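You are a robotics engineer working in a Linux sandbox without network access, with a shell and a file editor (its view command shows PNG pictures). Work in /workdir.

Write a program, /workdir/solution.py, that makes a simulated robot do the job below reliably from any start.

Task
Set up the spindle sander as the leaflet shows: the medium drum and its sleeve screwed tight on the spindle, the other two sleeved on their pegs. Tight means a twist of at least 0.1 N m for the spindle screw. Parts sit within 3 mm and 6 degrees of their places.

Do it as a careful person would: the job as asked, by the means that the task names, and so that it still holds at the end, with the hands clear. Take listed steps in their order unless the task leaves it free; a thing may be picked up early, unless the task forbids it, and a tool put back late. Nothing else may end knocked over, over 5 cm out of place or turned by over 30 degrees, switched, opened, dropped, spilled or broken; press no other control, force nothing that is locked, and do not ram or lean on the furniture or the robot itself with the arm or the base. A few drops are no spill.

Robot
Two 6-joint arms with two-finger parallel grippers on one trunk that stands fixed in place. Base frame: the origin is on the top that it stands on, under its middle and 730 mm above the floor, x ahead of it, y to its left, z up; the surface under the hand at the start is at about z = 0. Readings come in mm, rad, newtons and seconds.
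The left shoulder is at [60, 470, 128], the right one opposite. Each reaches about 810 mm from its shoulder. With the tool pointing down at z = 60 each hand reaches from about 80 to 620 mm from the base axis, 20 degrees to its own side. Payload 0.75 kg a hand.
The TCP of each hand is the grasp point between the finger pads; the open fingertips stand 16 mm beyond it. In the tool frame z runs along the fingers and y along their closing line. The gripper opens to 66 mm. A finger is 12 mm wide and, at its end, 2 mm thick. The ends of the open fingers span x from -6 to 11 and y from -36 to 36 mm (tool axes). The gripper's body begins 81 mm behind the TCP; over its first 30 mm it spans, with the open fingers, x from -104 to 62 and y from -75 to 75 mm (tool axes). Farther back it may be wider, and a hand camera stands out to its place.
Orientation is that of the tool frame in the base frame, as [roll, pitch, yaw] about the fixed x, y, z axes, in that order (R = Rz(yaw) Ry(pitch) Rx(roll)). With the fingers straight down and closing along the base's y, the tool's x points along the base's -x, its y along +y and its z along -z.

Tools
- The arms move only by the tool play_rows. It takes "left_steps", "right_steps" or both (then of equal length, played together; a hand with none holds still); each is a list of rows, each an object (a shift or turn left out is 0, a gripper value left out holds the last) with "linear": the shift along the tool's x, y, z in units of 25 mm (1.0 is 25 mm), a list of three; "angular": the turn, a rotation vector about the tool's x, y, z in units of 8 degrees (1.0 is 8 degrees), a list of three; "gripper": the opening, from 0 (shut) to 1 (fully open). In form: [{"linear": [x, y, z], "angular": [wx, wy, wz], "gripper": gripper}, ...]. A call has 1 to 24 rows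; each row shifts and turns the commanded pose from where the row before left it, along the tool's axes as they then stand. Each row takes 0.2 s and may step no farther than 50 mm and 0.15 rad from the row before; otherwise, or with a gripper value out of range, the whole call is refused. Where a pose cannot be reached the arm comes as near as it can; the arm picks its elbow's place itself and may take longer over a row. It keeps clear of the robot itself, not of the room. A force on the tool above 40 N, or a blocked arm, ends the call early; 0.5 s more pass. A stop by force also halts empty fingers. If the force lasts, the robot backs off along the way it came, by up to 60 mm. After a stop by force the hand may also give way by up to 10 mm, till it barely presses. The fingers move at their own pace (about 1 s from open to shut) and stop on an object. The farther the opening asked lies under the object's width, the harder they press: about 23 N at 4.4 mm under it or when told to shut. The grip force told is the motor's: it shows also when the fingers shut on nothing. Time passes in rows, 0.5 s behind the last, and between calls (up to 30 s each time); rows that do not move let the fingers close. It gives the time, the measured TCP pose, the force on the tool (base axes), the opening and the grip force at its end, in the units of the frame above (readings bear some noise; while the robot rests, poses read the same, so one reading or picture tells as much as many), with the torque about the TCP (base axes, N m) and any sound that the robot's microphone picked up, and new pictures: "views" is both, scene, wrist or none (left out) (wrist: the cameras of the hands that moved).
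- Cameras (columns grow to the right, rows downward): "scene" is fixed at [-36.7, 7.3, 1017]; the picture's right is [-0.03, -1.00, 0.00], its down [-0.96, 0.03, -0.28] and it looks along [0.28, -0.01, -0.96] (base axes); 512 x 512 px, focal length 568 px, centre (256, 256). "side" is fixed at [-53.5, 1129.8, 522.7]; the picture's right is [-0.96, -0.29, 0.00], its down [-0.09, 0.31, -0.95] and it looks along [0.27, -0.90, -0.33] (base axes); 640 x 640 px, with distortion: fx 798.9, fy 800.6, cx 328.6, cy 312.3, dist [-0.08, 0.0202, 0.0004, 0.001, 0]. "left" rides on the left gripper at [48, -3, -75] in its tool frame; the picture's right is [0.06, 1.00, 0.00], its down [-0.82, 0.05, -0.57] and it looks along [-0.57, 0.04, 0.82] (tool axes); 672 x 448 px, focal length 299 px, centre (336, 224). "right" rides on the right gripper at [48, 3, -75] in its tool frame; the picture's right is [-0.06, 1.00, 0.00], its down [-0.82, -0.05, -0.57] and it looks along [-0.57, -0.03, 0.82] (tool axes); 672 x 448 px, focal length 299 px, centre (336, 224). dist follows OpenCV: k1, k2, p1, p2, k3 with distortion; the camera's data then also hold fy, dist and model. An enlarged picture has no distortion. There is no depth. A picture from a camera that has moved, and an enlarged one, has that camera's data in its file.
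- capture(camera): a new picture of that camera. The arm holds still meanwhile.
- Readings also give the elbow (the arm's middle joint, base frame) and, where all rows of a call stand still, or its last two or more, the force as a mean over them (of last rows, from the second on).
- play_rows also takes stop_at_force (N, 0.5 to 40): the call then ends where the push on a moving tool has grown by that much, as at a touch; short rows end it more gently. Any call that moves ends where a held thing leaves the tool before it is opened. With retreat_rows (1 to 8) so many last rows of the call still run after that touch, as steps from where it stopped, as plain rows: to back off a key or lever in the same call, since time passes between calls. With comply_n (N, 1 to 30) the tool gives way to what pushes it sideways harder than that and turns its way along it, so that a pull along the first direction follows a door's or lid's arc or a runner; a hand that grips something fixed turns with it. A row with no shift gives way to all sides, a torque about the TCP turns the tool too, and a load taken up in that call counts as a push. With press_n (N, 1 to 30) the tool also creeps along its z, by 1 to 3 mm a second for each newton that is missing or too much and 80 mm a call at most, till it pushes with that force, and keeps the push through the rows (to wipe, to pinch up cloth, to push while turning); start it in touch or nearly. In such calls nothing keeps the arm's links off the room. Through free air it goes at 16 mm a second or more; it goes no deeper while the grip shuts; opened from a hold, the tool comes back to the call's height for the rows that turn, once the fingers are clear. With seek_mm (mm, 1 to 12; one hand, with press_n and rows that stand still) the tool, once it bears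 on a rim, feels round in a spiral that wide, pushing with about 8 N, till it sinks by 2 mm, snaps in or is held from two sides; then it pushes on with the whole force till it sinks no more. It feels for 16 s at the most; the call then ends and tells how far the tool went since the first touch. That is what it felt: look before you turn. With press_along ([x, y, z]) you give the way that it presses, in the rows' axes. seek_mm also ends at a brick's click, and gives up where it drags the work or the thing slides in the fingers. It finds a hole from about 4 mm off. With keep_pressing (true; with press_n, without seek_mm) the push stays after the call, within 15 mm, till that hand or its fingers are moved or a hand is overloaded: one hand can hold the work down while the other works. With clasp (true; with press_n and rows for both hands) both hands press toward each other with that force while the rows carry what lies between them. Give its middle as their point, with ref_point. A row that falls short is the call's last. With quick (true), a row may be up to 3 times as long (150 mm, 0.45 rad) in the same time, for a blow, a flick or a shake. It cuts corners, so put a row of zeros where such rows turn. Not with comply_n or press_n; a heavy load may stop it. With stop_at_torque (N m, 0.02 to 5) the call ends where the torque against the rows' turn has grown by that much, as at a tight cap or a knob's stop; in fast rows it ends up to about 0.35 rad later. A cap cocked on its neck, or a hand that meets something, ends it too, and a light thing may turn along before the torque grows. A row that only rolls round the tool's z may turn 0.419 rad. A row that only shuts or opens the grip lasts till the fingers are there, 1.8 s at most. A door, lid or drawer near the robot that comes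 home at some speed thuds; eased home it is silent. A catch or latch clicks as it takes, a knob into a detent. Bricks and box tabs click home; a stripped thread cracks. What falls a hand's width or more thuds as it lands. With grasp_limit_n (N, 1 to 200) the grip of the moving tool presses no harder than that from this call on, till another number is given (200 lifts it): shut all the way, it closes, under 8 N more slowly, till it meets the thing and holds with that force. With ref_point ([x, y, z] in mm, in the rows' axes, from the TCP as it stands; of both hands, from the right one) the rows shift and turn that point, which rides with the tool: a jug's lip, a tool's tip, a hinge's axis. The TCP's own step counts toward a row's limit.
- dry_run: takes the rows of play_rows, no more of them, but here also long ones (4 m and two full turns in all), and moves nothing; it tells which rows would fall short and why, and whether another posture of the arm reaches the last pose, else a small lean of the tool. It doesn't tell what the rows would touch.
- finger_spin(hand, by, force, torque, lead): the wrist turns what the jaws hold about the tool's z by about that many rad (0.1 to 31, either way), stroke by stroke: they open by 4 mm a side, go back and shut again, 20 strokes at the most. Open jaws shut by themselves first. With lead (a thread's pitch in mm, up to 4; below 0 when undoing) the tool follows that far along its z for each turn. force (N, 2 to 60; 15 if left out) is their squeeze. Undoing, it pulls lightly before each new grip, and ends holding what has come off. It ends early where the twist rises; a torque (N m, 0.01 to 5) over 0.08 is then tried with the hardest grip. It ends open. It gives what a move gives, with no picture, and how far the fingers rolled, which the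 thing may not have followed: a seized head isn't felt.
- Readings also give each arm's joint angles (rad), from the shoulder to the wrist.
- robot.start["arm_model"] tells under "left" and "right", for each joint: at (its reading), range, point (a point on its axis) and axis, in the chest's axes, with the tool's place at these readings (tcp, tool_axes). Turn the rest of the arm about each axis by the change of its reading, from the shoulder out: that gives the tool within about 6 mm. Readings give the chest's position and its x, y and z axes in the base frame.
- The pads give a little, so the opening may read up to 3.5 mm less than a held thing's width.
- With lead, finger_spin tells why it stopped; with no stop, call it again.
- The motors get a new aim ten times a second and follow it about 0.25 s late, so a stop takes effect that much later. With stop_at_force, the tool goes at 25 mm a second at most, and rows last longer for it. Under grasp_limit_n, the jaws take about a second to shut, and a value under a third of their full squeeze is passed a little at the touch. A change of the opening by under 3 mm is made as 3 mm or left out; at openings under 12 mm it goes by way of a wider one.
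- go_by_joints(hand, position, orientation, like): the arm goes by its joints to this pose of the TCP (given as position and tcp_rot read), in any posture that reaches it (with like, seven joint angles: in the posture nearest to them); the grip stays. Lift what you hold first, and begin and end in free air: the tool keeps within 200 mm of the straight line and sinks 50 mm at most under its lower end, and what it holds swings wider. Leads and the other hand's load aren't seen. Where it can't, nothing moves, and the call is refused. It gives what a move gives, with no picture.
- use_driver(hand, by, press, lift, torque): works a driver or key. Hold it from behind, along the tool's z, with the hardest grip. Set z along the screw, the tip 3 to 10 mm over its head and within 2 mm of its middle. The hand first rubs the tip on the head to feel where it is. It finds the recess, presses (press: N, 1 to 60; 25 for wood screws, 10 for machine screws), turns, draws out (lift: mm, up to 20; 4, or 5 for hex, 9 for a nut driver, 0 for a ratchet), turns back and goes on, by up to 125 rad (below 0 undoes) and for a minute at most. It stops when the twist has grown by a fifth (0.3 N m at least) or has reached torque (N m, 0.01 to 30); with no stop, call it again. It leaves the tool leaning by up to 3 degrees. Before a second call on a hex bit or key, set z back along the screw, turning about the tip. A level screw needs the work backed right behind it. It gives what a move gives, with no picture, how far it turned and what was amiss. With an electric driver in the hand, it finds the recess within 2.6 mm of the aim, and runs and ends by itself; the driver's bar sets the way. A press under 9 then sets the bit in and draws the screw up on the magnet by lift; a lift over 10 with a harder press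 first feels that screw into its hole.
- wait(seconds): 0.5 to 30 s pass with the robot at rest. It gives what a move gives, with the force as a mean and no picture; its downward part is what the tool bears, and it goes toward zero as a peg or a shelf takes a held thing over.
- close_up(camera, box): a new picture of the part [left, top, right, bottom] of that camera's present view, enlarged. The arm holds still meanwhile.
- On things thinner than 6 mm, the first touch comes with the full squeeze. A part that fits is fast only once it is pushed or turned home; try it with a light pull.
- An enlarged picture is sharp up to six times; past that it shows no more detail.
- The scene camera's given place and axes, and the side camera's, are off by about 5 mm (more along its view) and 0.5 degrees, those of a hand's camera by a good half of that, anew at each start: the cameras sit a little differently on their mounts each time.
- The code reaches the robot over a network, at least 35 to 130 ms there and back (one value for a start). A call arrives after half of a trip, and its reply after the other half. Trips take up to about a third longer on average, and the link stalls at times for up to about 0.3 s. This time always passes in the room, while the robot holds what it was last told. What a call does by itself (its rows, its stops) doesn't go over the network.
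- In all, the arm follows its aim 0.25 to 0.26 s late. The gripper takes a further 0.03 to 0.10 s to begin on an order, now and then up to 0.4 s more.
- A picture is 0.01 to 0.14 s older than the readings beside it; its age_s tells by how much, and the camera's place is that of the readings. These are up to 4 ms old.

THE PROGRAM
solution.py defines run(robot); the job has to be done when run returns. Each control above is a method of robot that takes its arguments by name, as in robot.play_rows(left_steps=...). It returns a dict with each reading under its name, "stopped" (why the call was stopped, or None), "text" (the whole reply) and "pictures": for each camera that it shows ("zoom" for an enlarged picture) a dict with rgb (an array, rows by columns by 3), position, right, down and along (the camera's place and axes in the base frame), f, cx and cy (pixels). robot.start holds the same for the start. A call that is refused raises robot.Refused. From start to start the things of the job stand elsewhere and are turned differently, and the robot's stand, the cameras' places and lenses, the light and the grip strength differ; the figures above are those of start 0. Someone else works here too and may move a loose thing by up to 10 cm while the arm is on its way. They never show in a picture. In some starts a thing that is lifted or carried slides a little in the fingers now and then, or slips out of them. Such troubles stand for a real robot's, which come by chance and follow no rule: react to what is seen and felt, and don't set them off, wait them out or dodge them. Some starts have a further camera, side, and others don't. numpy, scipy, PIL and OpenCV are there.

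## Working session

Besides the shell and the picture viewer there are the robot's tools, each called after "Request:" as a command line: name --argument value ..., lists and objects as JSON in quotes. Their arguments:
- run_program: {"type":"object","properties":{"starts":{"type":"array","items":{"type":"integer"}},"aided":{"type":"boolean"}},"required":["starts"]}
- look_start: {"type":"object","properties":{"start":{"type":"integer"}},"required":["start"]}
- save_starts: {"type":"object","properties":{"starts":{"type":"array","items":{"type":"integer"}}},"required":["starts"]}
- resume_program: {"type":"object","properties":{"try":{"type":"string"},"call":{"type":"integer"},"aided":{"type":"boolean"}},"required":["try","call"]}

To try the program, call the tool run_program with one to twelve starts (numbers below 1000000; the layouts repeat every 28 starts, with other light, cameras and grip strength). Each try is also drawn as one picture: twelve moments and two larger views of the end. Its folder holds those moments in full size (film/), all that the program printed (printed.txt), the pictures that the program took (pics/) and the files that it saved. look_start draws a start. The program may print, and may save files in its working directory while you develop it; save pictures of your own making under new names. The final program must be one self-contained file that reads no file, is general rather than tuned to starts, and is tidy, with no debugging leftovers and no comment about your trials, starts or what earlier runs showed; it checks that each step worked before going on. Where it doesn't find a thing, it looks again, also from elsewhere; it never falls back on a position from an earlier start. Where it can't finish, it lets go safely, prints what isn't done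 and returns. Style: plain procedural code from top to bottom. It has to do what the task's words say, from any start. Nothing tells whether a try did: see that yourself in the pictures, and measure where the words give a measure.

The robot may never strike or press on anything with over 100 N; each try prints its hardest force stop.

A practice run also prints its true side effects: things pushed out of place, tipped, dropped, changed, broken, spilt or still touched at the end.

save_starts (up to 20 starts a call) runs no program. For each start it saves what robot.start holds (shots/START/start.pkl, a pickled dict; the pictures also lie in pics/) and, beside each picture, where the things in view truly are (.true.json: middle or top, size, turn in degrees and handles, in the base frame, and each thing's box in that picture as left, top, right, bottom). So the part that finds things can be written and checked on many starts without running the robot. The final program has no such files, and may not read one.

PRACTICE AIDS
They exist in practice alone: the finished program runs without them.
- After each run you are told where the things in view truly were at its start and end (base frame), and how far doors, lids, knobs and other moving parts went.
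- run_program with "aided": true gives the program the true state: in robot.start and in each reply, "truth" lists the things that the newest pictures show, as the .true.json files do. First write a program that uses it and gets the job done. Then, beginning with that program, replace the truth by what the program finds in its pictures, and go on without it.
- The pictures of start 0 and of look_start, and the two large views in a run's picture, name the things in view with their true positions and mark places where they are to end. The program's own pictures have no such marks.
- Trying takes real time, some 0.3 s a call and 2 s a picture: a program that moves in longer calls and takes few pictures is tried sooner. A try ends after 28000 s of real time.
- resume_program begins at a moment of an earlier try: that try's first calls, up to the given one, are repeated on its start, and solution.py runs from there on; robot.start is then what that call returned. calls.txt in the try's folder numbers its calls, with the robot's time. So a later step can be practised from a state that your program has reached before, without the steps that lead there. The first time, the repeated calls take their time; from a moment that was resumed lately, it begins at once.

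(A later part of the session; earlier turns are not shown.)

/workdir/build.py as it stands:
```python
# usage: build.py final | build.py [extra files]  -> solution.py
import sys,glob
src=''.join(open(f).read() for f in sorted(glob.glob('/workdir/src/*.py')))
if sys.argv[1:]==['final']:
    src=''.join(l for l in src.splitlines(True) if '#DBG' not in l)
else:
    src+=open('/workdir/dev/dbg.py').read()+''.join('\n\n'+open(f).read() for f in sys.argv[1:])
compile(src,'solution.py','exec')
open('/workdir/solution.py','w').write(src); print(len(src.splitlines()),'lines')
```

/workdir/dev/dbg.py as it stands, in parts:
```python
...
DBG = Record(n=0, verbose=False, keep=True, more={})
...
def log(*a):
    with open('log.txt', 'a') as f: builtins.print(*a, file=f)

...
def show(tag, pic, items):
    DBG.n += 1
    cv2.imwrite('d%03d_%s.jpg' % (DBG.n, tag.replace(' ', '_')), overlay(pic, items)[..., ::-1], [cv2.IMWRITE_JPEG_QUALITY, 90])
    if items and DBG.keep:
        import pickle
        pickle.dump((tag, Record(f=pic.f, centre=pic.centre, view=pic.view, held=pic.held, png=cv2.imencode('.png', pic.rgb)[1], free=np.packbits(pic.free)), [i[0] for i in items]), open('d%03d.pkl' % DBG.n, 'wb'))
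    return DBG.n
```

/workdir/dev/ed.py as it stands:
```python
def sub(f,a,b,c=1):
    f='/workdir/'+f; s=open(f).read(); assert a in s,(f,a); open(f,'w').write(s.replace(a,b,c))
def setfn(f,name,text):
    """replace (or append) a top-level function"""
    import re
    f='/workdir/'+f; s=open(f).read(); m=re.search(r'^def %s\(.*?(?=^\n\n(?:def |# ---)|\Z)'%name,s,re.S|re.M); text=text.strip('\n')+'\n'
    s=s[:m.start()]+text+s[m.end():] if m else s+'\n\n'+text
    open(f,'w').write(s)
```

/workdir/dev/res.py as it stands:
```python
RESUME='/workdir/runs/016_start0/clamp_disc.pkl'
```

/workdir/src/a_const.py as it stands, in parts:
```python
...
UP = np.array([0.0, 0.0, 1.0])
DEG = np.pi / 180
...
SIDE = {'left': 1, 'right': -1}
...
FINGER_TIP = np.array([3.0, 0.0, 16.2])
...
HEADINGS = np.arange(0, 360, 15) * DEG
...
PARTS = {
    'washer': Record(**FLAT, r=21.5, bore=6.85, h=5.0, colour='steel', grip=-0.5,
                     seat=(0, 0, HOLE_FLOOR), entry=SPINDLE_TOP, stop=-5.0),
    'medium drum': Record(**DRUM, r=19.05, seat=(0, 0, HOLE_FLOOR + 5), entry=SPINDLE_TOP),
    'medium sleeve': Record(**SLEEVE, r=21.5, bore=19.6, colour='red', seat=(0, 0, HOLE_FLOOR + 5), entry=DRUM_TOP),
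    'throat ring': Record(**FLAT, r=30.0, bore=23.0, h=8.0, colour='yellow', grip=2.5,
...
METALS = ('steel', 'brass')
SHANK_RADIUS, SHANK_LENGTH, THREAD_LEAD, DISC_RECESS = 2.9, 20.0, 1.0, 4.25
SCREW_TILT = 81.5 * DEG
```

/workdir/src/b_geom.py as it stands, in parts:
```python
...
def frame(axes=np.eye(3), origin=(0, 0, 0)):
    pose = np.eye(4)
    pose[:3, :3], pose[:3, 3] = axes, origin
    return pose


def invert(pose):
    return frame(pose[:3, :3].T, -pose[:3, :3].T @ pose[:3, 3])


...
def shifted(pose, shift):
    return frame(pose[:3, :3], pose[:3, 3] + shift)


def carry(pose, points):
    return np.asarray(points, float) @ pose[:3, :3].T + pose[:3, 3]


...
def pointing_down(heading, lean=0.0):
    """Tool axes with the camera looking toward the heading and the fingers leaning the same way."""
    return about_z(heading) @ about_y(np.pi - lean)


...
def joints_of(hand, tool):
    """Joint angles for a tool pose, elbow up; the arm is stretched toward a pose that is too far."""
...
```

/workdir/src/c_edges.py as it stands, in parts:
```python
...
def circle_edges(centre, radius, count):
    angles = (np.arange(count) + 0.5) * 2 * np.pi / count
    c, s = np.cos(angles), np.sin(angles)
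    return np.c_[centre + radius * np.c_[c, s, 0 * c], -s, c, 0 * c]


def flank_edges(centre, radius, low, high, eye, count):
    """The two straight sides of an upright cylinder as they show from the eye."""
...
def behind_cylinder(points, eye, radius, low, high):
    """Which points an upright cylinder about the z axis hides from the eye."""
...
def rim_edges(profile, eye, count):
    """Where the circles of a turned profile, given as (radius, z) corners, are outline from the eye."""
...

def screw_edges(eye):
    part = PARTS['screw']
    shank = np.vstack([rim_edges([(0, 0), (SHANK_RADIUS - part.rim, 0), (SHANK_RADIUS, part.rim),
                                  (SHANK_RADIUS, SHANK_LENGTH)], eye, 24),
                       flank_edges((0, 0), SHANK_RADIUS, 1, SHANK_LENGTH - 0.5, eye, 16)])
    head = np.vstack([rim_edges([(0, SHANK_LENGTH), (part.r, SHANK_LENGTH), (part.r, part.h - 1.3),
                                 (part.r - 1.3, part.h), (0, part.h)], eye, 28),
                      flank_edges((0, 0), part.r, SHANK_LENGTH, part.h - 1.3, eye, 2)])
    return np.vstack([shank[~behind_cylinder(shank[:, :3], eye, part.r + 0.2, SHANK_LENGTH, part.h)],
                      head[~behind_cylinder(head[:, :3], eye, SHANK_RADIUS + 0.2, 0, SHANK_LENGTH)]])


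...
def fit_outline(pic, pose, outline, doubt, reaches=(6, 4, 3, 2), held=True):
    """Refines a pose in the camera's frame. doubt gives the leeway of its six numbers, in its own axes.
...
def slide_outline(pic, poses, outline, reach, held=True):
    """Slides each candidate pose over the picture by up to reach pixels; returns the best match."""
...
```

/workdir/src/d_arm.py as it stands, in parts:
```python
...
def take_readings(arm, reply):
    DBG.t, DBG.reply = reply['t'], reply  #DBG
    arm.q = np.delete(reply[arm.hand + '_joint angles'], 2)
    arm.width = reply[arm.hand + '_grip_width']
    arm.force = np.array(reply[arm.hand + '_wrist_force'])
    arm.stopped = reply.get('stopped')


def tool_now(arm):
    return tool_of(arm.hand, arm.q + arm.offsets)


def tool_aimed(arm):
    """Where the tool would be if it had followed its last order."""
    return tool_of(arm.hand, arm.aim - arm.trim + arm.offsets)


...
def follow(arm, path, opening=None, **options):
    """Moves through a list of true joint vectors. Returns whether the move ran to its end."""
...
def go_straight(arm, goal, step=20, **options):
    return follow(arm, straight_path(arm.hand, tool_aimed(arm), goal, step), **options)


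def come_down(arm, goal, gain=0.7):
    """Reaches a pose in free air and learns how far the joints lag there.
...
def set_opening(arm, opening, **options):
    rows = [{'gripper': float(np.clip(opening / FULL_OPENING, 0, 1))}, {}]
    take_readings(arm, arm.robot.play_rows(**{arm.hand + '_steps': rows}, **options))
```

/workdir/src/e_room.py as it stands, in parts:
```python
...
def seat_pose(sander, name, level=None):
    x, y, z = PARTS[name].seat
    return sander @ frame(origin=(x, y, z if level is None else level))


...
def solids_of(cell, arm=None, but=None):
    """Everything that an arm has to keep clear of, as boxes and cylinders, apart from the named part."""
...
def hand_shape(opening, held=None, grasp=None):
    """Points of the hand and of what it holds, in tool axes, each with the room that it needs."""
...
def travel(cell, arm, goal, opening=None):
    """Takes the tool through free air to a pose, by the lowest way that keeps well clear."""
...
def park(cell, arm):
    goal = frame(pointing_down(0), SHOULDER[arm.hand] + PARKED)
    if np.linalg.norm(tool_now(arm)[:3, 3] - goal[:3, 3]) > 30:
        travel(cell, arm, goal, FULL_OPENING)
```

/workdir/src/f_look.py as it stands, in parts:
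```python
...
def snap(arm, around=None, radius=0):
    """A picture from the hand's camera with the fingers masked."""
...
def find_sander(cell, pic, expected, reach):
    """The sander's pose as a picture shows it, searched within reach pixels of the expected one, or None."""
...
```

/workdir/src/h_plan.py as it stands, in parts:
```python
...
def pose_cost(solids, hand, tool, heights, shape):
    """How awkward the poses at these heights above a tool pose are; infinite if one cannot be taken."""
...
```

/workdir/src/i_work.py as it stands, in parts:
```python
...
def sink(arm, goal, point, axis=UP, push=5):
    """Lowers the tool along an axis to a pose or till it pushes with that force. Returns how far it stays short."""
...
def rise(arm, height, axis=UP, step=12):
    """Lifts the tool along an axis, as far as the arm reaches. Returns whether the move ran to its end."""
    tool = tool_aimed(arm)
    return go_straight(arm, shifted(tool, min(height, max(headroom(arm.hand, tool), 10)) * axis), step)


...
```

View /workdir/start0/pics/000_side.png

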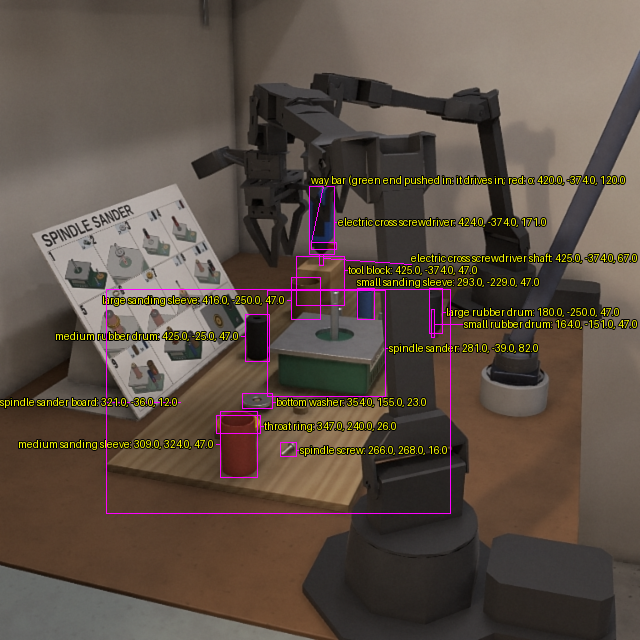

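```bash
cd /workdir && ls runs | tail -12; ls runs/019_start0 | head -70; ./lg runs/019_start0 | cut -c1-260 | tail -40; cat dev/h4.py
```

```text
017_start30
017_start33
017_start35
017_start37
017_start38
017_start42
017_start45
017_start48
017_start50
017_start53
018_start0
019_start0
bench379.pkl
calls.txt
d001.pkl
d001_over.jpg
d002.pkl
d002_over.jpg
d003.pkl
d003_part.jpg
d004.pkl
d004_part.jpg
d005.pkl
d005_held.jpg
d006.pkl
d006_sander.jpg
d007.pkl
d007_sander.jpg
d008.pkl
d008_sander.jpg
d009.pkl
d009_sander.jpg
d010.pkl
d010_held.jpg
d011.pkl
d011_sander.jpg
d012.pkl
d012_sander.jpg
d013.pkl
d013_sander.jpg
d014.pkl
d014_sander.jpg
d015.pkl
d015_sander.jpg
d016.pkl
d016_screw.jpg
d017_spin.jpg
d018_spin.jpg
d019_spin.jpg
d020_spin.jpg
d021_spin.jpg
film
film.png
log.txt
pics
printed.txt
screw.pkl
screw_held.pkl
solution.py
left_grip_width: 65.9
left_gripper_force: 0.1
left_joint angles: [1.133, 0.552, 0.0, 1.063, -0.023, 1.517, -2.845]
left_elbow: [148.0, 281.8, 352.3]
right_position: [233.8, -471.7, 326.8]
right_tcp_rot: [3.129, 0.026, -3.096]
right_wrist_force: [-0.1, -0.3, -0.1]
right_mean force: [-0.17, -0.13, 0.0]
right_torque: [0.0, 0.03, -0.01]
right_grip_width: 65.9
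right_gripper_force: 0.0
right_joint angles: [-0.024, -0.56, 0.0, 1.745, 0.014, 1.932, -0.066]
right_elbow: [-49.1, -467.0, 414.0]
chest position: [0.1, -0.1, 128.0]
chest axes: [[1.0, 0.0, 0.0], [0.0, 1.0, 0.0], [0.0, 0.0, 1.0]]
fingers rolled: 1.449
strokes: 3 ['stopped', 'text', 't', 'left_position', 'left_tcp_rot', 'left_wrist_force', 'left_mean force', 'left_torque', 'left_grip_width', 'left_gripper_force', 'left_joint angles', 'left_elbow', 'right_position', 'right_tcp_rot', 'right_wrist_force', 'righ
t: 781.8
left_position: [281.7, 8.6, 137.3]
left_tcp_rot: [-3.124, -0.03, -0.665]
left_wrist_force: [1.0, -1.0, 0.1]
left_mean force: [0.72, -2.39, 1.57]
left_torque: [-0.05, -0.01, 0.04]
left_grip_width: 65.9
left_gripper_force: 0.1
left_joint angles: [1.134, 0.555, 0.0, 1.065, -0.028, 1.503, -2.672]
left_elbow: [147.8, 280.8, 351.8]
right_position: [233.8, -471.7, 326.8]
right_tcp_rot: [3.129, 0.026, -3.094]
right_wrist_force: [-0.6, 0.1, -0.1]
right_mean force: [-0.04, 0.16, 0.04]
right_torque: [-0.01, -0.02, -0.01]
right_grip_width: 65.9
right_gripper_force: 0.0
right_joint angles: [-0.024, -0.56, 0.0, 1.745, 0.014, 1.932, -0.066]
right_elbow: [-49.1, -467.0, 414.0]
chest position: [0.1, -0.1, 128.0]
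chest axes: [[1.0, 0.0, 0.0], [0.0, 1.0, 0.0], [0.0, 0.0, 1.0]]
fingers rolled: 9.826
strokes: 5 ['stopped', 'text', 't', 'left_position', 'left_tcp_rot', 'left_wrist_force', 'left_mean force', 'left_torque', 'left_grip_width', 'left_gripper_force', 'left_joint angles', 'left_elbow', 'right_position', 'right_tcp_rot', 'right_wrist_force', 'righ
exec(open('/workdir/dev/lib.py').read())
def edges_of(P,eye):
    face,rec,ch=P
    shank = np.vstack([rim_edges([(0, 0), (2.2, 0), (SHANK_RADIUS, .7),(SHANK_RADIUS, 20)], eye, 24), flank_edges((0, 0), SHANK_RADIUS, 1, 19.5, eye, 16)])
    head=np.vstack([rim_edges([(0,20),(5.5,20),(5.5,24-ch),(face,24),(0,24)],eye,40),circle_edges([0,0,24],face,30),circle_edges([0,0,24],rec,24)])
    return np.vstack([shank[~behind_cylinder(shank[:, :3], eye, 5.7, 20,24)],head])
ims=[]
for n in (5,10,16):
    pic,poses=loadpic('runs/019_start0/d%03d.pkl'%n); pose=poses[0]; P=np.array([4.45,3.25,1.2]); pic.free=pic.bare
    pose=slide_outline(pic,variants(pose,np.zeros(3),(.97,.985,1,1.015,1.03)),lambda e:edges_of(P,e),14)
    for it in range(3):
        pose,share,_=fit_outline(pic,pose,lambda e:edges_of(P,e),[3,3,3,.01,.03,.001],(4,3,2,2))
        eye=invert(pose)[:3,3]
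        for k in range(3):
            sc=[]
            ds=np.linspace(-.4,.4,17)
            for d in ds:
                Q=P.copy(); Q[k]+=d; e=edges_of(Q,eye); px,t=project_edges(pic,pose,e); nn,o,s=search_across(pic,px,t,2); sc.append((np.exp(-o**2/1.)*np.minimum(s,20)).mean())
            P[k]+=ds[np.argmax(sc)]
    print(P,share,(invert(poses[0])@pose)[:3,3]); u=project(pic,carry(pose,[0,0,18])).astype(int)*3; ims.append(overlay(pic,[(pose,lambda e:edges_of(P,e),True)],3)[u[1]-300:u[1]+300,u[0]-250:u[0]+250])
grid(ims,3)
```

```bash
cd /workdir && cat > /tmp/e.py <<'EOF'
exec(open('/workdir/dev/ed.py').read())
setfn('src/c_edges.py','screw_edges','''
def screw_edges(eye, shank=True):
    part = PARTS['screw']
    head = np.vstack([rim_edges([(0, SHANK_LENGTH), (part.r, SHANK_LENGTH), (part.r, part.h - 1.3),
                                 (HEAD_FACE, part.h), (0, part.h)], eye, 28),
                      flank_edges((0, 0), part.r, SHANK_LENGTH, part.h - 1.3, eye, 2)])
    if eye[2] > part.h + 0.25 * np.hypot(*eye[:2]):
        face = circle_edges([0, 0, part.h], HEAD_FACE, 22)
        head = np.vstack([head, face[face[:, :2] @ eye[:2] > 0], circle_edges([0, 0, part.h], HEAD_RECESS, 16)])
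    if not shank:
        return head
    shank = np.vstack([rim_edges([(0, 0), (SHANK_RADIUS - part.rim, 0), (SHANK_RADIUS, part.rim),
                                  (SHANK_RADIUS, SHANK_LENGTH)], eye, 24),
                       flank_edges((0, 0), SHANK_RADIUS, 1, SHANK_LENGTH - 0.5, eye, 16)])
    return np.vstack([shank[~behind_cylinder(shank[:, :3], eye, part.r + 0.2, SHANK_LENGTH, part.h)],
                      head[~behind_cylinder(head[:, :3], eye, SHANK_RADIUS + 0.2, 0, SHANK_LENGTH)]])
''')
sub('src/a_const.py',"SHANK_RADIUS, SHANK_LENGTH, THREAD_LEAD, DISC_RECESS = 2.9, 20.0, 1.0, 4.25","SHANK_RADIUS, SHANK_LENGTH, HEAD_FACE, HEAD_RECESS, DISC_RECESS = 2.9, 20.0, 4.42, 2.88, 4.25")
setfn('src/d_arm.py','roll','''
def roll(arm, angle, step=0.4, **options):
    """Rolls the tool about its own axis, with the last joint alone. Returns whether the move ran to its end."""
    count = int(abs(angle) / step) + 1
    rows = [{'angular': [0, 0, angle / count / DEG / 8]}] * count
    take_readings(arm, arm.robot.play_rows(**{arm.hand + '_steps': rows}, **options))
    arm.aim = arm.aim - [0, 0, 0, 0, 0, SIDE[arm.hand] * angle]
    if arm.stopped:
        arm.aim = arm.q.copy()
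    return not arm.stopped
''')
EOF
python3 /tmp/e.py
cat > dev/x7.py <<'EOF'
import pickle
class Counter:
    def __init__(s, r): s.r = r; s.n = 0; s.start = r.start; s.Refused = r.Refused
    def __getattr__(s, k):
        def f(**kw):
            s.n += 1; return getattr(s.r, k)(**kw)
        return f
def dump(cell, name):
    pickle.dump((cell.robot.n, Record(**{**vars(cell), 'robot': None, 'arms': [Record(**{**vars(a), 'robot': None}) for a in cell.arms]})), open(name.replace(' ', '_') + '.pkl', 'wb'))
    log('dump', name, 'call', cell.robot.n)
def load(robot, f):
    robot.n, cell = pickle.load(open(f, 'rb')); cell.robot = robot
    for a in cell.arms: a.robot = robot
    return cell
def head(cell, arm, sander):
    guess = invert(tool_now(arm) @ arm.mount) @ seat_pose(sander, 'screw', 59)
    pic = snap(arm, carry(guess, [0, 0, 20]), 26)
    o = lambda e: screw_edges(e, False)
    pose = slide_outline(pic, [guess @ frame(origin=(0, 0, z)) for z in (-3, -1.5, 0, 1.5, 3)], o, 14)
    pose, share, _ = fit_outline(pic, pose, o, [0.5, 0.5, 3, .002, .002, .002], (4, 3, 2, 2))
    log(' head', show('screw', pic, [(pose, o, True)]), round(share, 2), (invert(sander) @ pic.view @ pose)[:3, 3] - [0, 0, 56])
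def run(robot):
    robot = Counter(robot); cell = load(robot, RESUME); DBG.t=robot.start['t']
    solids, shape = solids_of(cell, but='screw'), hand_shape(20)
    choices = []
    for arm in cell.arms:
        for heading in HEADINGS:
            tool = seat_pose(cell.sander, 'screw') @ frame(pointing_down(heading), (0, 0, 20 + 16.2 + 0.5))
            choices.append((pose_cost(solids, arm.hand, tool, (0, 20, 45), shape) + abs(joints_of(arm.hand, tool)[5]), arm, tool))
    cost, arm, tool = min(choices, key=lambda choice: choice[0])
    log('===== tighten', arm.hand, round(cost, 1))
    for other in cell.arms:
        if other is not arm: park(cell, other)
    grasp, sander, axis = invert(cell.sander) @ tool, cell.sander, cell.sander[:3, 2]
    travel(cell, arm, shifted(tool, 60 * axis), 24)
    for height, reach in ((40, 24), (15, 4)):
        come_down(arm, shifted(sander @ grasp, height * axis), 0.9)
        sander = find_sander(cell, snap(arm), sander, reach)
    head(cell, arm, sander)
    def st(tag):
        r = DBG.reply
        log(tag, round(DBG.t), 'tip', carry(invert(sander) @ tool_now(arm), [0, 0, 16.2]) - [0, 0, 76], 'F', arm.force, 'T', r[arm.hand + '_torque'], 'w', arm.width, r[arm.hand + '_gripper_force'], 'q5', round(arm.q[5], 2), 'lag', (1000 * (arm.aim - arm.trim - arm.q)).round(), arm.stopped)
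    for k in range(8):
        come_down(arm, shifted(sander @ grasp, 3 * axis), 0.6)
        sander = find_sander(cell, snap(arm), sander, 0); st('hover')
        if np.hypot(*carry(invert(sander) @ tool_now(arm), [0, 0, 16.2])[:2]) < 0.7: break
    sink(arm, sander @ grasp, FINGER_TIP * UP, axis); st('sunk')
    dump(cell, 'tighten')
    s = -SIDE[arm.hand]
    for k in range(10):
        roll(arm, -2.6 - s * arm.aim[5]); st('back')
        set_opening(arm, 0, grasp_limit_n=200); st(' shut')
        done = not roll(arm, 5.2, stop_at_torque=0.12); st(' turn')
        set_opening(arm, 22); st(' open')
        if k % 3 == 0 or done:
            sander = find_sander(cell, snap(arm), sander, 0) if 1 else sander; head(cell, arm, sander)
        if done: break
    rise(arm, 60)
EOF
echo "RESUME='/workdir/runs/019_start0/screw.pkl'" > dev/res.py; python3 build.py dev/res.py dev/x7.py
```

```text
1553 lines
```

Request:
resume_program --try "019_start0" --call 286

```text
start 0: the program ran to its end; ended at 516 s after 46 calls; force stops 0; side effects: none; picture: runs/020_start0/film.png
truly, at the start (base frame, mm): spindle sander middle [281.0, -39.0, 82.0], turned -89.0 degrees; bottom washer middle [354.0, 155.0, 23.0], turned -89.0 degrees; medium rubber drum middle [425.0, -25.0, 47.0], turned 12.0 degrees; medium sanding sleeve middle [309.0, 324.0, 47.0], turned -42.0 degrees; small rubber drum middle [164.0, -151.0, 47.0], turned 176.0 degrees; small sanding sleeve middle [293.0, -229.0, 47.0], turned 69.0 degrees; large rubber drum middle [180.0, -250.0, 47.0], turned 97.0 degrees; large sanding sleeve middle [416.0, -250.0, 47.0], turned -121.0 degrees; throat ring middle [347.0, 240.0, 26.0], turned -89.0 degrees; clamp disc middle [267.0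, -320.0, 17.0], turned 31.0 degrees; spindle screw middle [266.0, 268.0, 16.0], turned 11.0 degrees; spindle sander board middle [321.0, -36.0, 12.0], turned -89.0 degrees; electric cross screwdriver middle [424.0, -374.0, 171.0], turned -89.0 degrees; way bar (green end pushed in: it drives in; red: o middle [420.0, -374.0, 120.0], slid to 5.0 (shut -5.0, open 5.0); electric cross screwdriver shaft middle [425.0, -374.0, 67.0], turned to -0.0 degrees (shut 0.0, open 360.0); tool block middle [425.0, -374.0, 47.0], turned -89.0 degrees
truly, at the end (base frame, mm): spindle sander middle [281.0, -39.0, 82.0], turned -89.0 degrees; medium rubber drum middle [281.0, 9.0, 114.0], turned 59.0 degrees; medium sanding sleeve middle [281.0, 10.0, 114.0], turned -76.0 degrees; small rubber drum middle [164.0, -151.0, 47.0], turned 176.0 degrees; small sanding sleeve middle [293.0, -229.0, 47.0], turned 69.0 degrees; large rubber drum middle [180.0, -249.0, 47.0], turned 97.0 degrees; large sanding sleeve middle [416.0, -249.0, 47.0], turned -121.0 degrees; throat ring middle [280.0, 10.0, 78.0], turned -106.0 degrees; clamp disc middle [281.0, 9.0, 154.0], turned -61.0 degrees; spindle screw middle [280.0, 9.0, 150.0], turned -136.0 degrees; spindle sander board middle [321.0, -36.0, 12.0], turned -89.0 degrees; electric cross screwdriver middle [424.0, -373.0, 171.0], turned -90.0 degrees; way bar (green end pushed in: it drives in; red: o middle [420.0, -374.0, 120.0], slid to 5.0 (shut -5.0, open 5.0); electric cross screwdriver shaft middle [425.0, -374.0, 67.0], turned to 0.4 degrees (shut 0.0, open 360.0); spindle sander leaflet middle [600.0, 18.0, 133.0], turned -91.0 degrees; tool block middle [425.0, -374.0, 47.0], turned -89.0 degrees
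truly, parts that move: way bar (green end pushed in: it drives in; red: o slides from -5 (shut) to 5 (open) mm: 5 at the start, 5 to 5 on the way, 5 at the end; electric cross screwdriver shaft turns from 0 (shut) to 360 (open) degrees: -0 at the start, -0 to 0.4 on the way, 0.4 at the end
```

```bash
cd /workdir && ./lg | grep -v sander | cut -c1-220
```

```text
===== tighten left 6.5
travel left 0 1 1.6 [24. 57.]
 head 3 0.86 [0.39 0.41 5.96]
hover 446 tip [-0.55 0.96 3.85] F [2.8 -7.5 2.9] T [0.06, -0.04, 0.05] w 23.8 0.1 q5 0.04 lag [1. -0. -1. -1. -0. -0.] None
hover 448 tip [0.04 0.61 1.93] F [4.1 -7.3 1.8] T [0.02, -0.03, 0.04] w 23.8 0.1 q5 0.04 lag [1. 1. -3. -1. 3. 3.] None
 sink -1.6 0.7 [2.6 -7.8 1.9]
sunk 449 tip [-0.26 0.46 1.16] F [2.6 -7.8 1.9] T [0.04, -0.04, 0.06] w 23.8 0.1 q5 0.04 lag [3. 2. -7. -4. 6. 6.] None
dump tighten call 297
back 451 tip [-1.44 0.38 2.23] F [0.5 -2.9 -0.4] T [-0.05, -0.04, -0.07] w 23.8 0.0 q5 2.59 lag [3. 7. -12. -2. 6. 19.] None
 shut 452 tip [-2.44 0.48 2.23] F [0. -0.1 0.2] T [-0.05, 0.01, -0.07] w 9.7 23.0 q5 2.6 lag [4. 7. -12. -2. 2. 6.] None
 turn 457 tip [-1.54 -1.28 1.22] F [0.8 -2.4 -0.1] T [-0.07, 0.0, 0.07] w 9.7 23.2 q5 -2.59 lag [1. 5. -12. -4. 2. -3.] None
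 open 458 tip [-2.37 -0.54 1.21] F [0.6 -1.4 -1.6] T [-0.08, 0.0, 0.08] w 21.6 0.0 q5 -2.59 lag [3. 5. -12. -4. 0. 1.] None
 head 7 0.86 [-0.29 -0.2 4.64]
back 461 tip [-1.21 0.18 3.] F [1.1 -2.2 -0.7] T [-0.02, -0.01, 0.0] w 21.6 0.0 q5 2.59 lag [3. 7. -10. -2. 2. 15.] None
 shut 463 tip [-1.3 0.37 3.] F [1.5 -1.9 -0.5] T [0.06, -0.01, -0.03] w 9.7 22.7 q5 2.6 lag [3. 7. -10. -1. 2. 8.] None
 turn 466 tip [-0.33 -0.54 2.4] F [-0.3 -2.3 -0.6] T [-0.1, -0.06, 0.04] w 9.7 22.6 q5 -2.58 lag [1. 7. -12. -2. 6. -8.] None
 open 467 tip [-0.33 -0.54 2.4] F [1.6 -4.3 0.5] T [0.03, 0.03, 0.0] w 22.0 0.0 q5 -2.59 lag [1. 7. -12. -2. 6. -1.] None
back 470 tip [-1.38 -0.38 2.82] F [0.6 -2.1 -0.2] T [0.05, 0.03, -0.04] w 22.0 0.0 q5 2.59 lag [3. 9. -14. -4. 4. 17.] None
 shut 472 tip [-1.6 0.08 2.82] F [-0.4 0.8 -0.9] T [-0.09, -0.06, -0.07] w 9.7 23.3 q5 2.6 lag [4. 9. -14. -4. 4. 10.] None
 turn 475 tip [-0.62 -1.81 1.38] F [-0.8 -0.3 -0.2] T [-0.11, -0.06, 0.06] w 9.7 23.1 q5 -2.58 lag [-1. 5. -12. -2. 2. -8.] None
 open 476 tip [-1.5 -1.09 2.4] F [0.2 -2.6 0.6] T [-0.01, -0.06, 0.02] w 21.6 0.1 q5 -2.59 lag [1. 7. -12. -2. 0. -3.] None
back 479 tip [-0.19 0.66 2.4] F [1.8 -4.7 0.7] T [-0.01, 0.01, -0.03] w 21.6 0.0 q5 2.59 lag [3. 7. -12. -2. 9. 20.] None
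 shut 481 tip [-0.79 -0.1 2.82] F [1.4 -5.1 -0.2] T [0.06, 0.0, -0.04] w 9.7 22.9 q5 2.59 lag [3. 9. -14. -4. 7. 13.] None
 turn 484 tip [0.26 -0.74 2.53] F [0.4 -3.2 -0.1] T [-0.12, -0.04, 0.05] w 9.7 23.0 q5 -2.58 lag [1. 9. -15. -4. 11. -8.] None
 open 485 tip [-0.52 -1.1 2.53] F [1. -2.4 -0.2] T [-0.05, -0.05, 0.01] w 22.0 0.1 q5 -2.6 lag [1. 9. -15. -4. 7. 2.] None
 head 9 0.92 [-0.18 -0.31 2.4]
back 489 tip [-1.1 0.63 3.82] F [0.8 -2.8 -0.4] T [0.02, 0.02, -0.06] w 22.0 0.1 q5 2.59 lag [3. 9. -8. -4. 2. 15.] None
 shut 490 tip [-1.31 1. 4.33] F [0.2 -1.4 -0.1] T [0.0, -0.02, -0.03] w 9.4 23.1 q5 2.6 lag [3. 10. -8. -2. 2. 12.] None
 turn 494 tip [-0.45 0.27 3.82] F [1.5 -1.6 0.2] T [-0.03, -0.02, 0.04] w 9.4 22.8 q5 -2.58 lag [1. 9. -8. -2. 4. -10.] None
 open 495 tip [-0.15 0.65 3.82] F [2. -3.9 0.9] T [0.12, -0.01, 0.03] w 22.3 0.0 q5 -2.59 lag [1. 9. -8. -1. 6. 1.] None
back 498 tip [-1.21 -0.08 3.73] F [1.7 -4.2 0.5] T [0.04, 0.05, -0.09] w 22.3 0.0 q5 2.6 lag [1. 10. -10. -2. 2. 12.] None
 shut 499 tip [-0.96 1.4 3.73] F [1.1 -4. -0.1] T [-0.06, 0.05, -0.04] w 9.4 23.0 q5 2.6 lag [3. 10. -10. -1. 6. 8.] None
 turn 503 tip [-0.79 0.77 2.53] F [1.8 -2.9 0.6] T [-0.09, -0.01, 0.06] w 9.4 23.4 q5 -2.58 lag [3. 10. -14. -4. 9. -8.] None
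 open 504 tip [-1.56 0.88 2.53] F [1.5 -4.2 0.4] T [0.03, 0.01, 0.03] w 22.3 0.0 q5 -2.59 lag [3. 10. -14. -2. 6. 1.] None
back 507 tip [-2.44 0.46 4.16] F [-0.7 0.8 -1.9] T [-0.01, 0.02, -0.07] w 22.3 0.0 q5 2.59 lag [3. 12. -12. -2. 0. 17.] None
 shut 509 tip [-2.32 1.09 4.75] F [0.3 0.3 -0.2] T [0.02, 0.0, -0.07] w 9.4 22.5 q5 2.6 lag [4. 12. -10. -2. 0. 8.] None
 turn 512 tip [-1.67 1.58 5.78] F [-1. 0.3 0.] T [-0.01, -0.03, -0.06] w 0.0 16.8 q5 -0.91 lag [2. 26. -17. -9. 7. 7.] stopped in row 10 (left hand): the held thing left the tool; the commanded pose is now the measured o
 open 514 tip [-1.48 1.19 5.78] F [-0.3 -1.4 0.4] T [0.1, -0.03, 0.01] w 22.0 0.0 q5 -0.91 lag [2. 26. -17. -11. 7. 7.] None
 head 11 0.8 [0.52 0.07 0.9]
```

```bash
cd /workdir && python3 - <<'EOF'
s=open('dev/x7.py').read()
a=s.index("    solids, shape = solids_of(cell, but='screw')"); b=s.index("    def st(tag)"); c=s.index("    for k in range(8):")
s=s[:a]+'''    arm=cell.arms[0]; log('====='); sander=find_sander(cell, snap(arm), cell.sander, 20); axis=sander[:3,2]
'''+s[b:c].replace("arm.stopped)","(arm.stopped or '')[:150])")+'''    st('start'); go_straight(arm, shifted(tool_aimed(arm), -5*axis), 3); st('press')
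    s = -SIDE[arm.hand]; n=0
    for k in range(10):
        roll(arm, -2.6 - s * arm.aim[5]); st('back')
        set_opening(arm, 0, grasp_limit_n=200); st(' shut')
        keep=arm.aim.copy()
        done = not roll(arm, 5.2, stop_at_torque=0.15); st(' turn')
        if done:
            for j in range(3):
                roll(arm, 0.1); st('   more')
            take_readings(arm, robot.wait(seconds=1)); st('   wait')
        set_opening(arm, 22); st(' open')
        if k % 3 == 0 or done:
            sander = find_sander(cell, snap(arm), sander, 0) if 1 else sander; head(cell, arm, sander)
        n+=done
        if n==2: break
        if done:
            keep[5]=arm.aim[5]; follow(arm,[keep-arm.trim+arm.offsets]); st(' repress')
    rise(arm, 60)
'''
open('dev/x8.py','w').write(s)
EOF
echo "RESUME='/workdir/runs/020_start0/tighten.pkl'" > dev/res.py; python3 build.py dev/res.py dev/x8.py
```

```text
1541 lines
```

Request:
resume_program --try "020_start0" --call 297

```text
start 0: the program crashed; ended at 449 s after 1 calls; force stops 0; side effects: none; picture: runs/021_start0/film.png
truly, at the start (base frame, mm): spindle sander middle [281.0, -39.0, 82.0], turned -89.0 degrees; bottom washer middle [354.0, 155.0, 23.0], turned -89.0 degrees; medium rubber drum middle [425.0, -25.0, 47.0], turned 12.0 degrees; medium sanding sleeve middle [309.0, 324.0, 47.0], turned -42.0 degrees; small rubber drum middle [164.0, -151.0, 47.0], turned 176.0 degrees; small sanding sleeve middle [293.0, -229.0, 47.0], turned 69.0 degrees; large rubber drum middle [180.0, -250.0, 47.0], turned 97.0 degrees; large sanding sleeve middle [416.0, -250.0, 47.0], turned -121.0 degrees; throat ring middle [347.0, 240.0, 26.0], turned -89.0 degrees; clamp disc middle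 [267.0, -320.0, 17.0], turned 31.0 degrees; spindle screw middle [266.0, 268.0, 16.0], turned 11.0 degrees; spindle sander board middle [321.0, -36.0, 12.0], turned -89.0 degrees; electric cross screwdriver middle [424.0, -374.0, 171.0], turned -89.0 degrees; way bar (green end pushed in: it drives in; red: o middle [420.0, -374.0, 120.0], slid to 5.0 (shut -5.0, open 5.0); electric cross screwdriver shaft middle [425.0, -374.0, 67.0], turned to -0.0 degrees (shut 0.0, open 360.0); tool block middle [425.0, -374.0, 47.0], turned -89.0 degrees
truly, at the end (base frame, mm): spindle sander middle [281.0, -39.0, 82.0], turned -89.0 degrees; bottom washer middle [280.0, 9.0, 77.0], turned -61.0 degrees; medium rubber drum middle [281.0, 9.0, 114.0], turned 59.0 degrees; medium sanding sleeve middle [281.0, 9.0, 114.0], turned -76.0 degrees; small rubber drum middle [164.0, -151.0, 47.0], turned 176.0 degrees; small sanding sleeve middle [293.0, -229.0, 47.0], turned 69.0 degrees; large rubber drum middle [180.0, -250.0, 47.0], turned 97.0 degrees; large sanding sleeve middle [416.0, -250.0, 47.0], turned -121.0 degrees; throat ring middle [280.0, 9.0, 78.0], turned -106.0 degrees; clamp disc middle [281.0, 9.0, 154.0], turned -61.0 degrees; spindle screw middle [280.0, 9.0, 156.0], turned 33.0 degrees; spindle sander board middle [321.0, -36.0, 12.0], turned -89.0 degrees; electric cross screwdriver middle [424.0, -373.0, 171.0], turned -90.0 degrees; way bar (green end pushed in: it drives in; red: o middle [420.0, -374.0, 120.0], slid to 5.0 (shut -5.0, open 5.0); spindle sander leaflet middle [600.0, 18.0, 133.0], turned -91.0 degrees; electric cross screwdriver shaft middle [425.0, -374.0, 67.0], turned to 0.4 degrees (shut 0.0, open 360.0)
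truly, parts that move: way bar (green end pushed in: it drives in; red: o slides from -5 (shut) to 5 (open) mm: 5 at the start, 5 to 5 on the way, 5 at the end; electric cross screwdriver shaft turns from 0 (shut) to 360 (open) degrees: -0 at the start, -0 to 0.4 on the way, 0.4 at the end
Traceback (most recent call last):
  File "solution.py", line 1523, in run
    st('start'); go_straight(arm, shifted(tool_aimed(arm), -5*axis), 3); st('press')
    ~~^^^^^^^^^
  File "solution.py", line 1521, in st
    r = DBG.reply
        ^^^^^^^^^
AttributeError: 'types.SimpleNamespace' object has no attribute 'reply'
```

```bash
cd /workdir && ./lg | grep -v sander | cut -c1-260
```

```text
=====
```

```bash
cd /workdir && sed -i "s/DBG.t=robot.start\['t'\]/DBG.t=robot.start['t']; DBG.reply=robot.start/" dev/x8.py && python3 build.py dev/res.py dev/x8.py
```

```text
1541 lines
```

Request:
resume_program --try "020_start0" --call 297

```text
start 0: the program ran to its end; ended at 545 s after 58 calls; force stops 0; side effects: none; picture: runs/022_start0/film.png
truly, at the start (base frame, mm): spindle sander middle [281.0, -39.0, 82.0], turned -89.0 degrees; bottom washer middle [354.0, 155.0, 23.0], turned -89.0 degrees; medium rubber drum middle [425.0, -25.0, 47.0], turned 12.0 degrees; medium sanding sleeve middle [309.0, 324.0, 47.0], turned -42.0 degrees; small rubber drum middle [164.0, -151.0, 47.0], turned 176.0 degrees; small sanding sleeve middle [293.0, -229.0, 47.0], turned 69.0 degrees; large rubber drum middle [180.0, -250.0, 47.0], turned 97.0 degrees; large sanding sleeve middle [416.0, -250.0, 47.0], turned -121.0 degrees; throat ring middle [347.0, 240.0, 26.0], turned -89.0 degrees; clamp disc middle [267.0, -320.0, 17.0], turned 31.0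 degrees; spindle screw middle [266.0, 268.0, 16.0], turned 11.0 degrees; spindle sander board middle [321.0, -36.0, 12.0], turned -89.0 degrees; electric cross screwdriver middle [424.0, -374.0, 171.0], turned -89.0 degrees; way bar (green end pushed in: it drives in; red: o middle [420.0, -374.0, 120.0], slid to 5.0 (shut -5.0, open 5.0); electric cross screwdriver shaft middle [425.0, -374.0, 67.0], turned to -0.0 degrees (shut 0.0, open 360.0); tool block middle [425.0, -374.0, 47.0], turned -89.0 degrees
truly, at the end (base frame, mm): spindle sander middle [281.0, -39.0, 82.0], turned -89.0 degrees; bottom washer middle [280.0, 9.0, 76.0], turned -54.0 degrees; medium rubber drum middle [280.0, 9.0, 114.0], turned 64.0 degrees; medium sanding sleeve middle [280.0, 9.0, 113.0], turned -69.0 degrees; small rubber drum middle [164.0, -151.0, 47.0], turned 176.0 degrees; small sanding sleeve middle [293.0, -229.0, 47.0], turned 69.0 degrees; large rubber drum middle [180.0, -249.0, 47.0], turned 97.0 degrees; large sanding sleeve middle [416.0, -249.0, 47.0], turned -121.0 degrees; throat ring middle [280.0, 10.0, 78.0], turned -106.0 degrees; clamp disc middle [280.0, 8.0, 153.0], turned -55.0 degrees; spindle screw middle [280.0, 9.0, 150.0], turned 27.0 degrees; spindle sander board middle [321.0, -36.0, 12.0], turned -89.0 degrees; electric cross screwdriver middle [424.0, -373.0, 171.0], turned -90.0 degrees; way bar (green end pushed in: it drives in; red: o middle [419.0, -374.0, 120.0], slid to 5.0 (shut -5.0, open 5.0); electric cross screwdriver shaft middle [425.0, -374.0, 67.0], turned to 0.4 degrees (shut 0.0, open 360.0); spindle sander leaflet middle [600.0, 18.0, 133.0], turned -91.0 degrees
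truly, parts that move: way bar (green end pushed in: it drives in; red: o slides from -5 (shut) to 5 (open) mm: 5 at the start, 5 to 5 on the way, 5 at the end; electric cross screwdriver shaft turns from 0 (shut) to 360 (open) degrees: -0 at the start, -0 to 0.4 on the way, 0.4 at the end
```

```bash
cd /workdir && ./lg | grep -v sander | cut -c1-260
```

```text
=====
start 449 tip [-0.43 0.15 1.68] F [2.6 -7.8 1.9] T [0.03, -0.01, 0.04] w 23.8 0.0 q5 0.04 lag [3. 2. -7. -4. 6. 6.] 
press 450 tip [-0.71 0.01 1.6] F [2.6 -6.4 4.1] T [0.08, -0.01, 0.02] w 23.8 0.1 q5 0.04 lag [3. 8. -1. -4. -0. 6.] 
back 452 tip [-1.88 1.16 1.58] F [2.3 -4.1 1.2] T [0.02, 0.02, -0.03] w 23.8 0.1 q5 2.59 lag [6. 15. -13. -4. 9. 20.] 
 shut 454 tip [-1.79 0.07 1.11] F [2.1 -4.3 3.4] T [0.01, 0.1, -0.03] w 9.7 23.2 q5 2.6 lag [4. 17. -18. -4. 12. 12.] 
 turn 457 tip [-1.21 -1.35 1.76] F [-1.8 0.9 -0.5] T [-0.13, 0.02, 0.07] w 9.7 23.3 q5 -2.59 lag [1. 13. -9. -4. 3. -6.] 
 open 459 tip [-2.37 -1.42 1.75] F [-2. 2.4 -1.6] T [-0.03, 0.01, -0.03] w 21.6 0.0 q5 -2.59 lag [1. 13. -9. -2. -2. 1.] 
 head 3 0.92 [-0.25 -0.43 4.71]
back 462 tip [-1.34 1.32 1.8] F [1. -0.8 -0.3] T [-0.04, -0.03, -0.08] w 21.6 0.1 q5 2.59 lag [4. 15. -11. -1. 5. 13.] 
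 shut 463 tip [-2.31 0.86 1.79] F [-1. 2.6 0.1] T [-0.05, -0.07, -0.04] w 10.1 22.4 q5 2.6 lag [4. 15. -11. -1. -0. 6.] 
 turn 467 tip [-0.55 -1.85 1.79] F [-0.3 -0.7 1.1] T [-0.07, 0.01, 0.06] w 10.1 22.9 q5 -2.58 lag [-1. 15. -11. -4. 2. -8.] 
 open 468 tip [-1.26 -0.34 1.79] F [-0.1 -0.6 -0.3] T [0.01, 0.04, -0.02] w 22.0 0.1 q5 -2.6 lag [1. 15. -11. -1. 2. 2.] 
back 472 tip [-1.95 1.44 2.69] F [-0.2 0. -0.4] T [0.05, -0.01, -0.05] w 22.0 0.1 q5 2.59 lag [6. 15. -8. -4. -0. 17.] 
 shut 473 tip [-1.72 -0.05 2.68] F [-2.1 4.7 0.4] T [-0.05, -0.04, -0.04] w 9.7 22.7 q5 2.6 lag [4. 15. -8. -6. -2. 8.] 
 turn 476 tip [-0.54 -1.37 1.79] F [-0.1 -2.3 0.7] T [-0.1, 0.06, 0.09] w 9.7 23.2 q5 -2.58 lag [-1. 15. -11. -2. 3. -12.] 
 open 477 tip [0.02 -0.87 0.9] F [2.4 -5.1 2.3] T [0.04, 0.06, -0.03] w 21.6 0.2 q5 -2.59 lag [-1. 15. -14. -1. 9. -3.] 
back 481 tip [0.05 1.18 3.44] F [1. -1.7 0.2] T [-0.03, 0.0, -0.05] w 21.6 0.1 q5 2.59 lag [3. 17. -9. -2. 9. 20.] 
 shut 482 tip [-0.16 0.6 3.43] F [0.4 -2.2 2.2] T [0.07, -0.01, -0.01] w 9.7 22.9 q5 2.59 lag [3. 17. -9. -4. 7. 13.] 
 turn 485 tip [-0.08 0.16 2.23] F [0.8 -3.9 -0.4] T [-0.02, 0.05, 0.06] w 9.7 22.3 q5 -2.59 lag [3. 17. -13. -6. 10. -5.] 
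 open 486 tip [-0.92 1.43 2.23] F [0.8 -2.9 1.3] T [-0.05, -0.01, 0.04] w 21.6 0.1 q5 -2.59 lag [3. 17. -13. 1. 9. -3.] 
 head 5 0.85 [-0.15 -0.3 2.46]
back 490 tip [-2.6 -0.38 3.72] F [-3.4 4.8 -2.1] T [-0.03, -0.1, -0.05] w 21.6 0.1 q5 2.59 lag [3. 17. -8. -2. -5. 17.] 
 shut 491 tip [-1.9 0.52 4.75] F [0.7 -1.6 0.8] T [0.02, -0.04, -0.04] w 9.4 23.1 q5 2.6 lag [4. 19. -8. -2. -0. 10.] 
 turn 494 tip [-0.6 -1.04 3.86] F [-1.2 1.9 -0.1] T [-0.13, -0.03, 0.06] w 9.4 23.1 q5 -2.58 lag [1. 19. -11. -4. 5. -12.] 
 open 496 tip [-0.46 -0.32 3.86] F [0.6 -2.4 1.] T [0.05, -0.07, 0.1] w 22.3 0.1 q5 -2.59 lag [3. 19. -11. -6. 7. 1.] 
back 499 tip [-1.85 -0.02 4.45] F [-0.7 -0.3 -0.7] T [0.05, 0.04, -0.06] w 22.3 0.0 q5 2.59 lag [3. 19. -9. -2. -0. 17.] 
 shut 500 tip [-1.49 0.23 4.45] F [-1.6 3.6 -0.5] T [-0.04, -0.09, -0.04] w 9.4 22.9 q5 2.6 lag [4. 19. -9. -4. 2. 10.] 
 turn 503 tip [-0.61 -1.04 3.73] F [0. -1.7 2.9] T [-0.03, 0.0, 0.06] w 9.4 23.1 q5 -2.58 lag [1. 17. -8. -4. 2. -10.] 
 open 505 tip [-1.36 -0.92 3.43] F [-1.3 2.6 -0.6] T [-0.03, -0.05, 0.03] w 22.3 0.0 q5 -2.59 lag [1. 17. -9. -2. -0. 1.] 
back 508 tip [-0.96 -0.74 3.43] F [-0.2 3.7 -1.4] T [0.02, -0.01, -0.04] w 22.3 0.1 q5 2.59 lag [1. 17. -9. -2. 2. 17.] 
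 shut 509 tip [-2.04 -0.03 3.72] F [-3.8 4.3 0.1] T [-0.02, -0.05, 0.0] w 9.4 23.0 q5 2.6 lag [4. 17. -8. -4. -2. 8.] 
 turn 512 tip [-0.9 -2.31 2.7] F [-1.9 0.9 -0.6] T [0.03, -0.05, 0.08] w 9.4 23.0 q5 -2.59 lag [-1. 15. -8. -4. -2. -5.] 
 open 514 tip [-0.78 -1.54 2.71] F [-0.2 -0.8 -0.6] T [0.02, 0.04, 0.05] w 22.3 0.0 q5 -2.59 lag [-1. 15. -8. -1. -0. -1.] 
 head 7 0.86 [-0.07 -0.28 0.11]
back 517 tip [0.11 0.45 3.76] F [1.6 -3.8 1.5] T [0.04, -0.02, -0.03] w 22.3 0.1 q5 2.59 lag [1. 15. -6. -2. 5. 19.] 
 shut 518 tip [-0.91 1.1 3.75] F [-1.4 1.8 -0.6] T [-0.07, -0.04, -0.02] w 9.4 23.2 q5 2.6 lag [3. 15. -6. -2. 2. 12.] 
 turn 522 tip [-4.77 7.73 2.86] F [0.2 1.4 0.1] T [0.05, -0.01, 0.07] w 0.0 16.4 q5 -1.46 lag [2. 26. -17. -9. 7. 7.] stopped in row 12 (left hand): the held thing left the tool; the commanded pose is now the measured one
 more 523 tip [-5.64 7.54 2.86] F [-1.3 0.7 -0.9] T [0.06, -0.02, 0.04] w 0.0 16.2 q5 -1.56 lag [2. 26. -17. -8. 3. 1.] 
 more 524 tip [-4.92 7.65 2.26] F [-0.2 0.3 -0.3] T [-0.02, -0.01, 0.07] w 0.0 16.9 q5 -1.66 lag [2. 26. -19. -9. 8. -0.] 
 more 525 tip [-5.8 7.31 3.15] F [-1.7 2.2 -0.2] T [0.01, 0.01, 0.04] w 0.0 16.9 q5 -1.76 lag [3. 26. -16. -11. 1. 2.] 
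 wait 526 tip [-5.21 8.08 3.16] F [0.7 0.8 1.1] T [0.01, 0.01, 0.07] w 0.0 16.1 q5 -1.76 lag [3. 26. -16. -9. 5. 3.] 
 open 528 tip [-4.44 7.5 3.15] F [-0.3 -0.8 0.2] T [0.04, -0.02, 0.04] w 22.0 0.0 q5 -1.76 lag [3. 26. -16. -13. 7. 9.] 
 head 9 0.83 [0.27 -0.49 0.45]
 repress 529 tip [-2.78 4.53 1.66] F [3.6 -3.6 3.3] T [0.05, 0.03, -0.01] w 22.3 0.1 q5 -1.76 lag [11. 17. -16. -2. 12. 9.] 
back 532 tip [-1.72 -0.6 1.47] F [1.5 -2.3 -0.6] T [0.07, 0.01, -0.03] w 22.0 0.0 q5 2.59 lag [4. 19. -20. -9. 10. 19.] 
 shut 533 tip [-3.57 0.77 1.47] F [-0.1 1.3 -0.7] T [-0.03, -0.08, -0.01] w 9.7 22.7 q5 2.6 lag [8. 19. -20. -9. 5. 12.] 
 turn 538 tip [-6.38 5.76 3.28] F [0.7 -0.3 0.2] T [-0.01, -0.03, -0.05] w 0.0 17.5 q5 -1.57 lag [2. 26. -17. -9. 7. 7.] stopped in row 12 (left hand): the held thing left the tool; the commanded pose is now the measured one
 more 539 tip [-6.42 5.83 3.27] F [-0.1 0.6 0.5] T [0.05, -0.01, 0.08] w 0.0 18.1 q5 -1.66 lag [3. 26. -17. -11. 7. -2.] 
 more 540 tip [-7.19 6.41 3.28] F [-1.3 2.3 -0.3] T [-0.01, -0.02, 0.08] w 0.0 18.7 q5 -1.76 lag [3. 26. -17. -7. 5. -6.] 
 more 540 tip [-5.84 6.6 3.28] F [1.6 -2. 0.9] T [0.02, 0.03, 0.03] w 0.0 18.0 q5 -1.86 lag [3. 26. -17. -9. 11. -8.] 
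 wait 542 tip [-5.84 6.6 3.28] F [0.6 -1.8 0.9] T [0.03, 0.0, 0.05] w 0.0 17.9 q5 -1.86 lag [3. 26. -17. -9. 11. -6.] 
 open 543 tip [-9.02 6.64 3.59] F [-1.8 4.7 -1.3] T [0.04, 0.0, 0.06] w 22.0 0.0 q5 -1.86 lag [5. 26. -16. -7. -3. -5.] 
 head 11 0.86 [0.36 -0.53 0.2]
```

```bash
cd /workdir && python3 - <<'EOF'
s=open('dev/x8.py').read()
a=s.index("    st('start')")
s=s[:a]+'''    st('start'); go_straight(arm, shifted(tool_aimed(arm), -13*axis), 3); st('press')
    s = -SIDE[arm.hand]; n=0
    for k in range(6):
        roll(arm, -2.6 - s * arm.aim[5]); st('back')
        set_opening(arm, 0, grasp_limit_n=200); st(' shut')
        done = not roll(arm, 5.2, stop_at_torque=0.1); st(' turn')
        set_opening(arm, 18)
    head(cell, arm, sander)
    roll(arm, -2.6 - s * arm.aim[5]); st('back')
    dump(cell,'near')
    set_opening(arm, 0, grasp_limit_n=200); st(' shut')
    for j in range(26):
        ok=roll(arm, 0.2, 0.05); st('   more')
        if not ok: break
    set_opening(arm, 22); st(' open'); sander = find_sander(cell, snap(arm), sander, 0); head(cell, arm, sander)
    rise(arm, 60)
'''
open('dev/x8.py','w').write(s)
EOF
python3 build.py dev/res.py dev/x8.py
```

```text
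1538 lines
```

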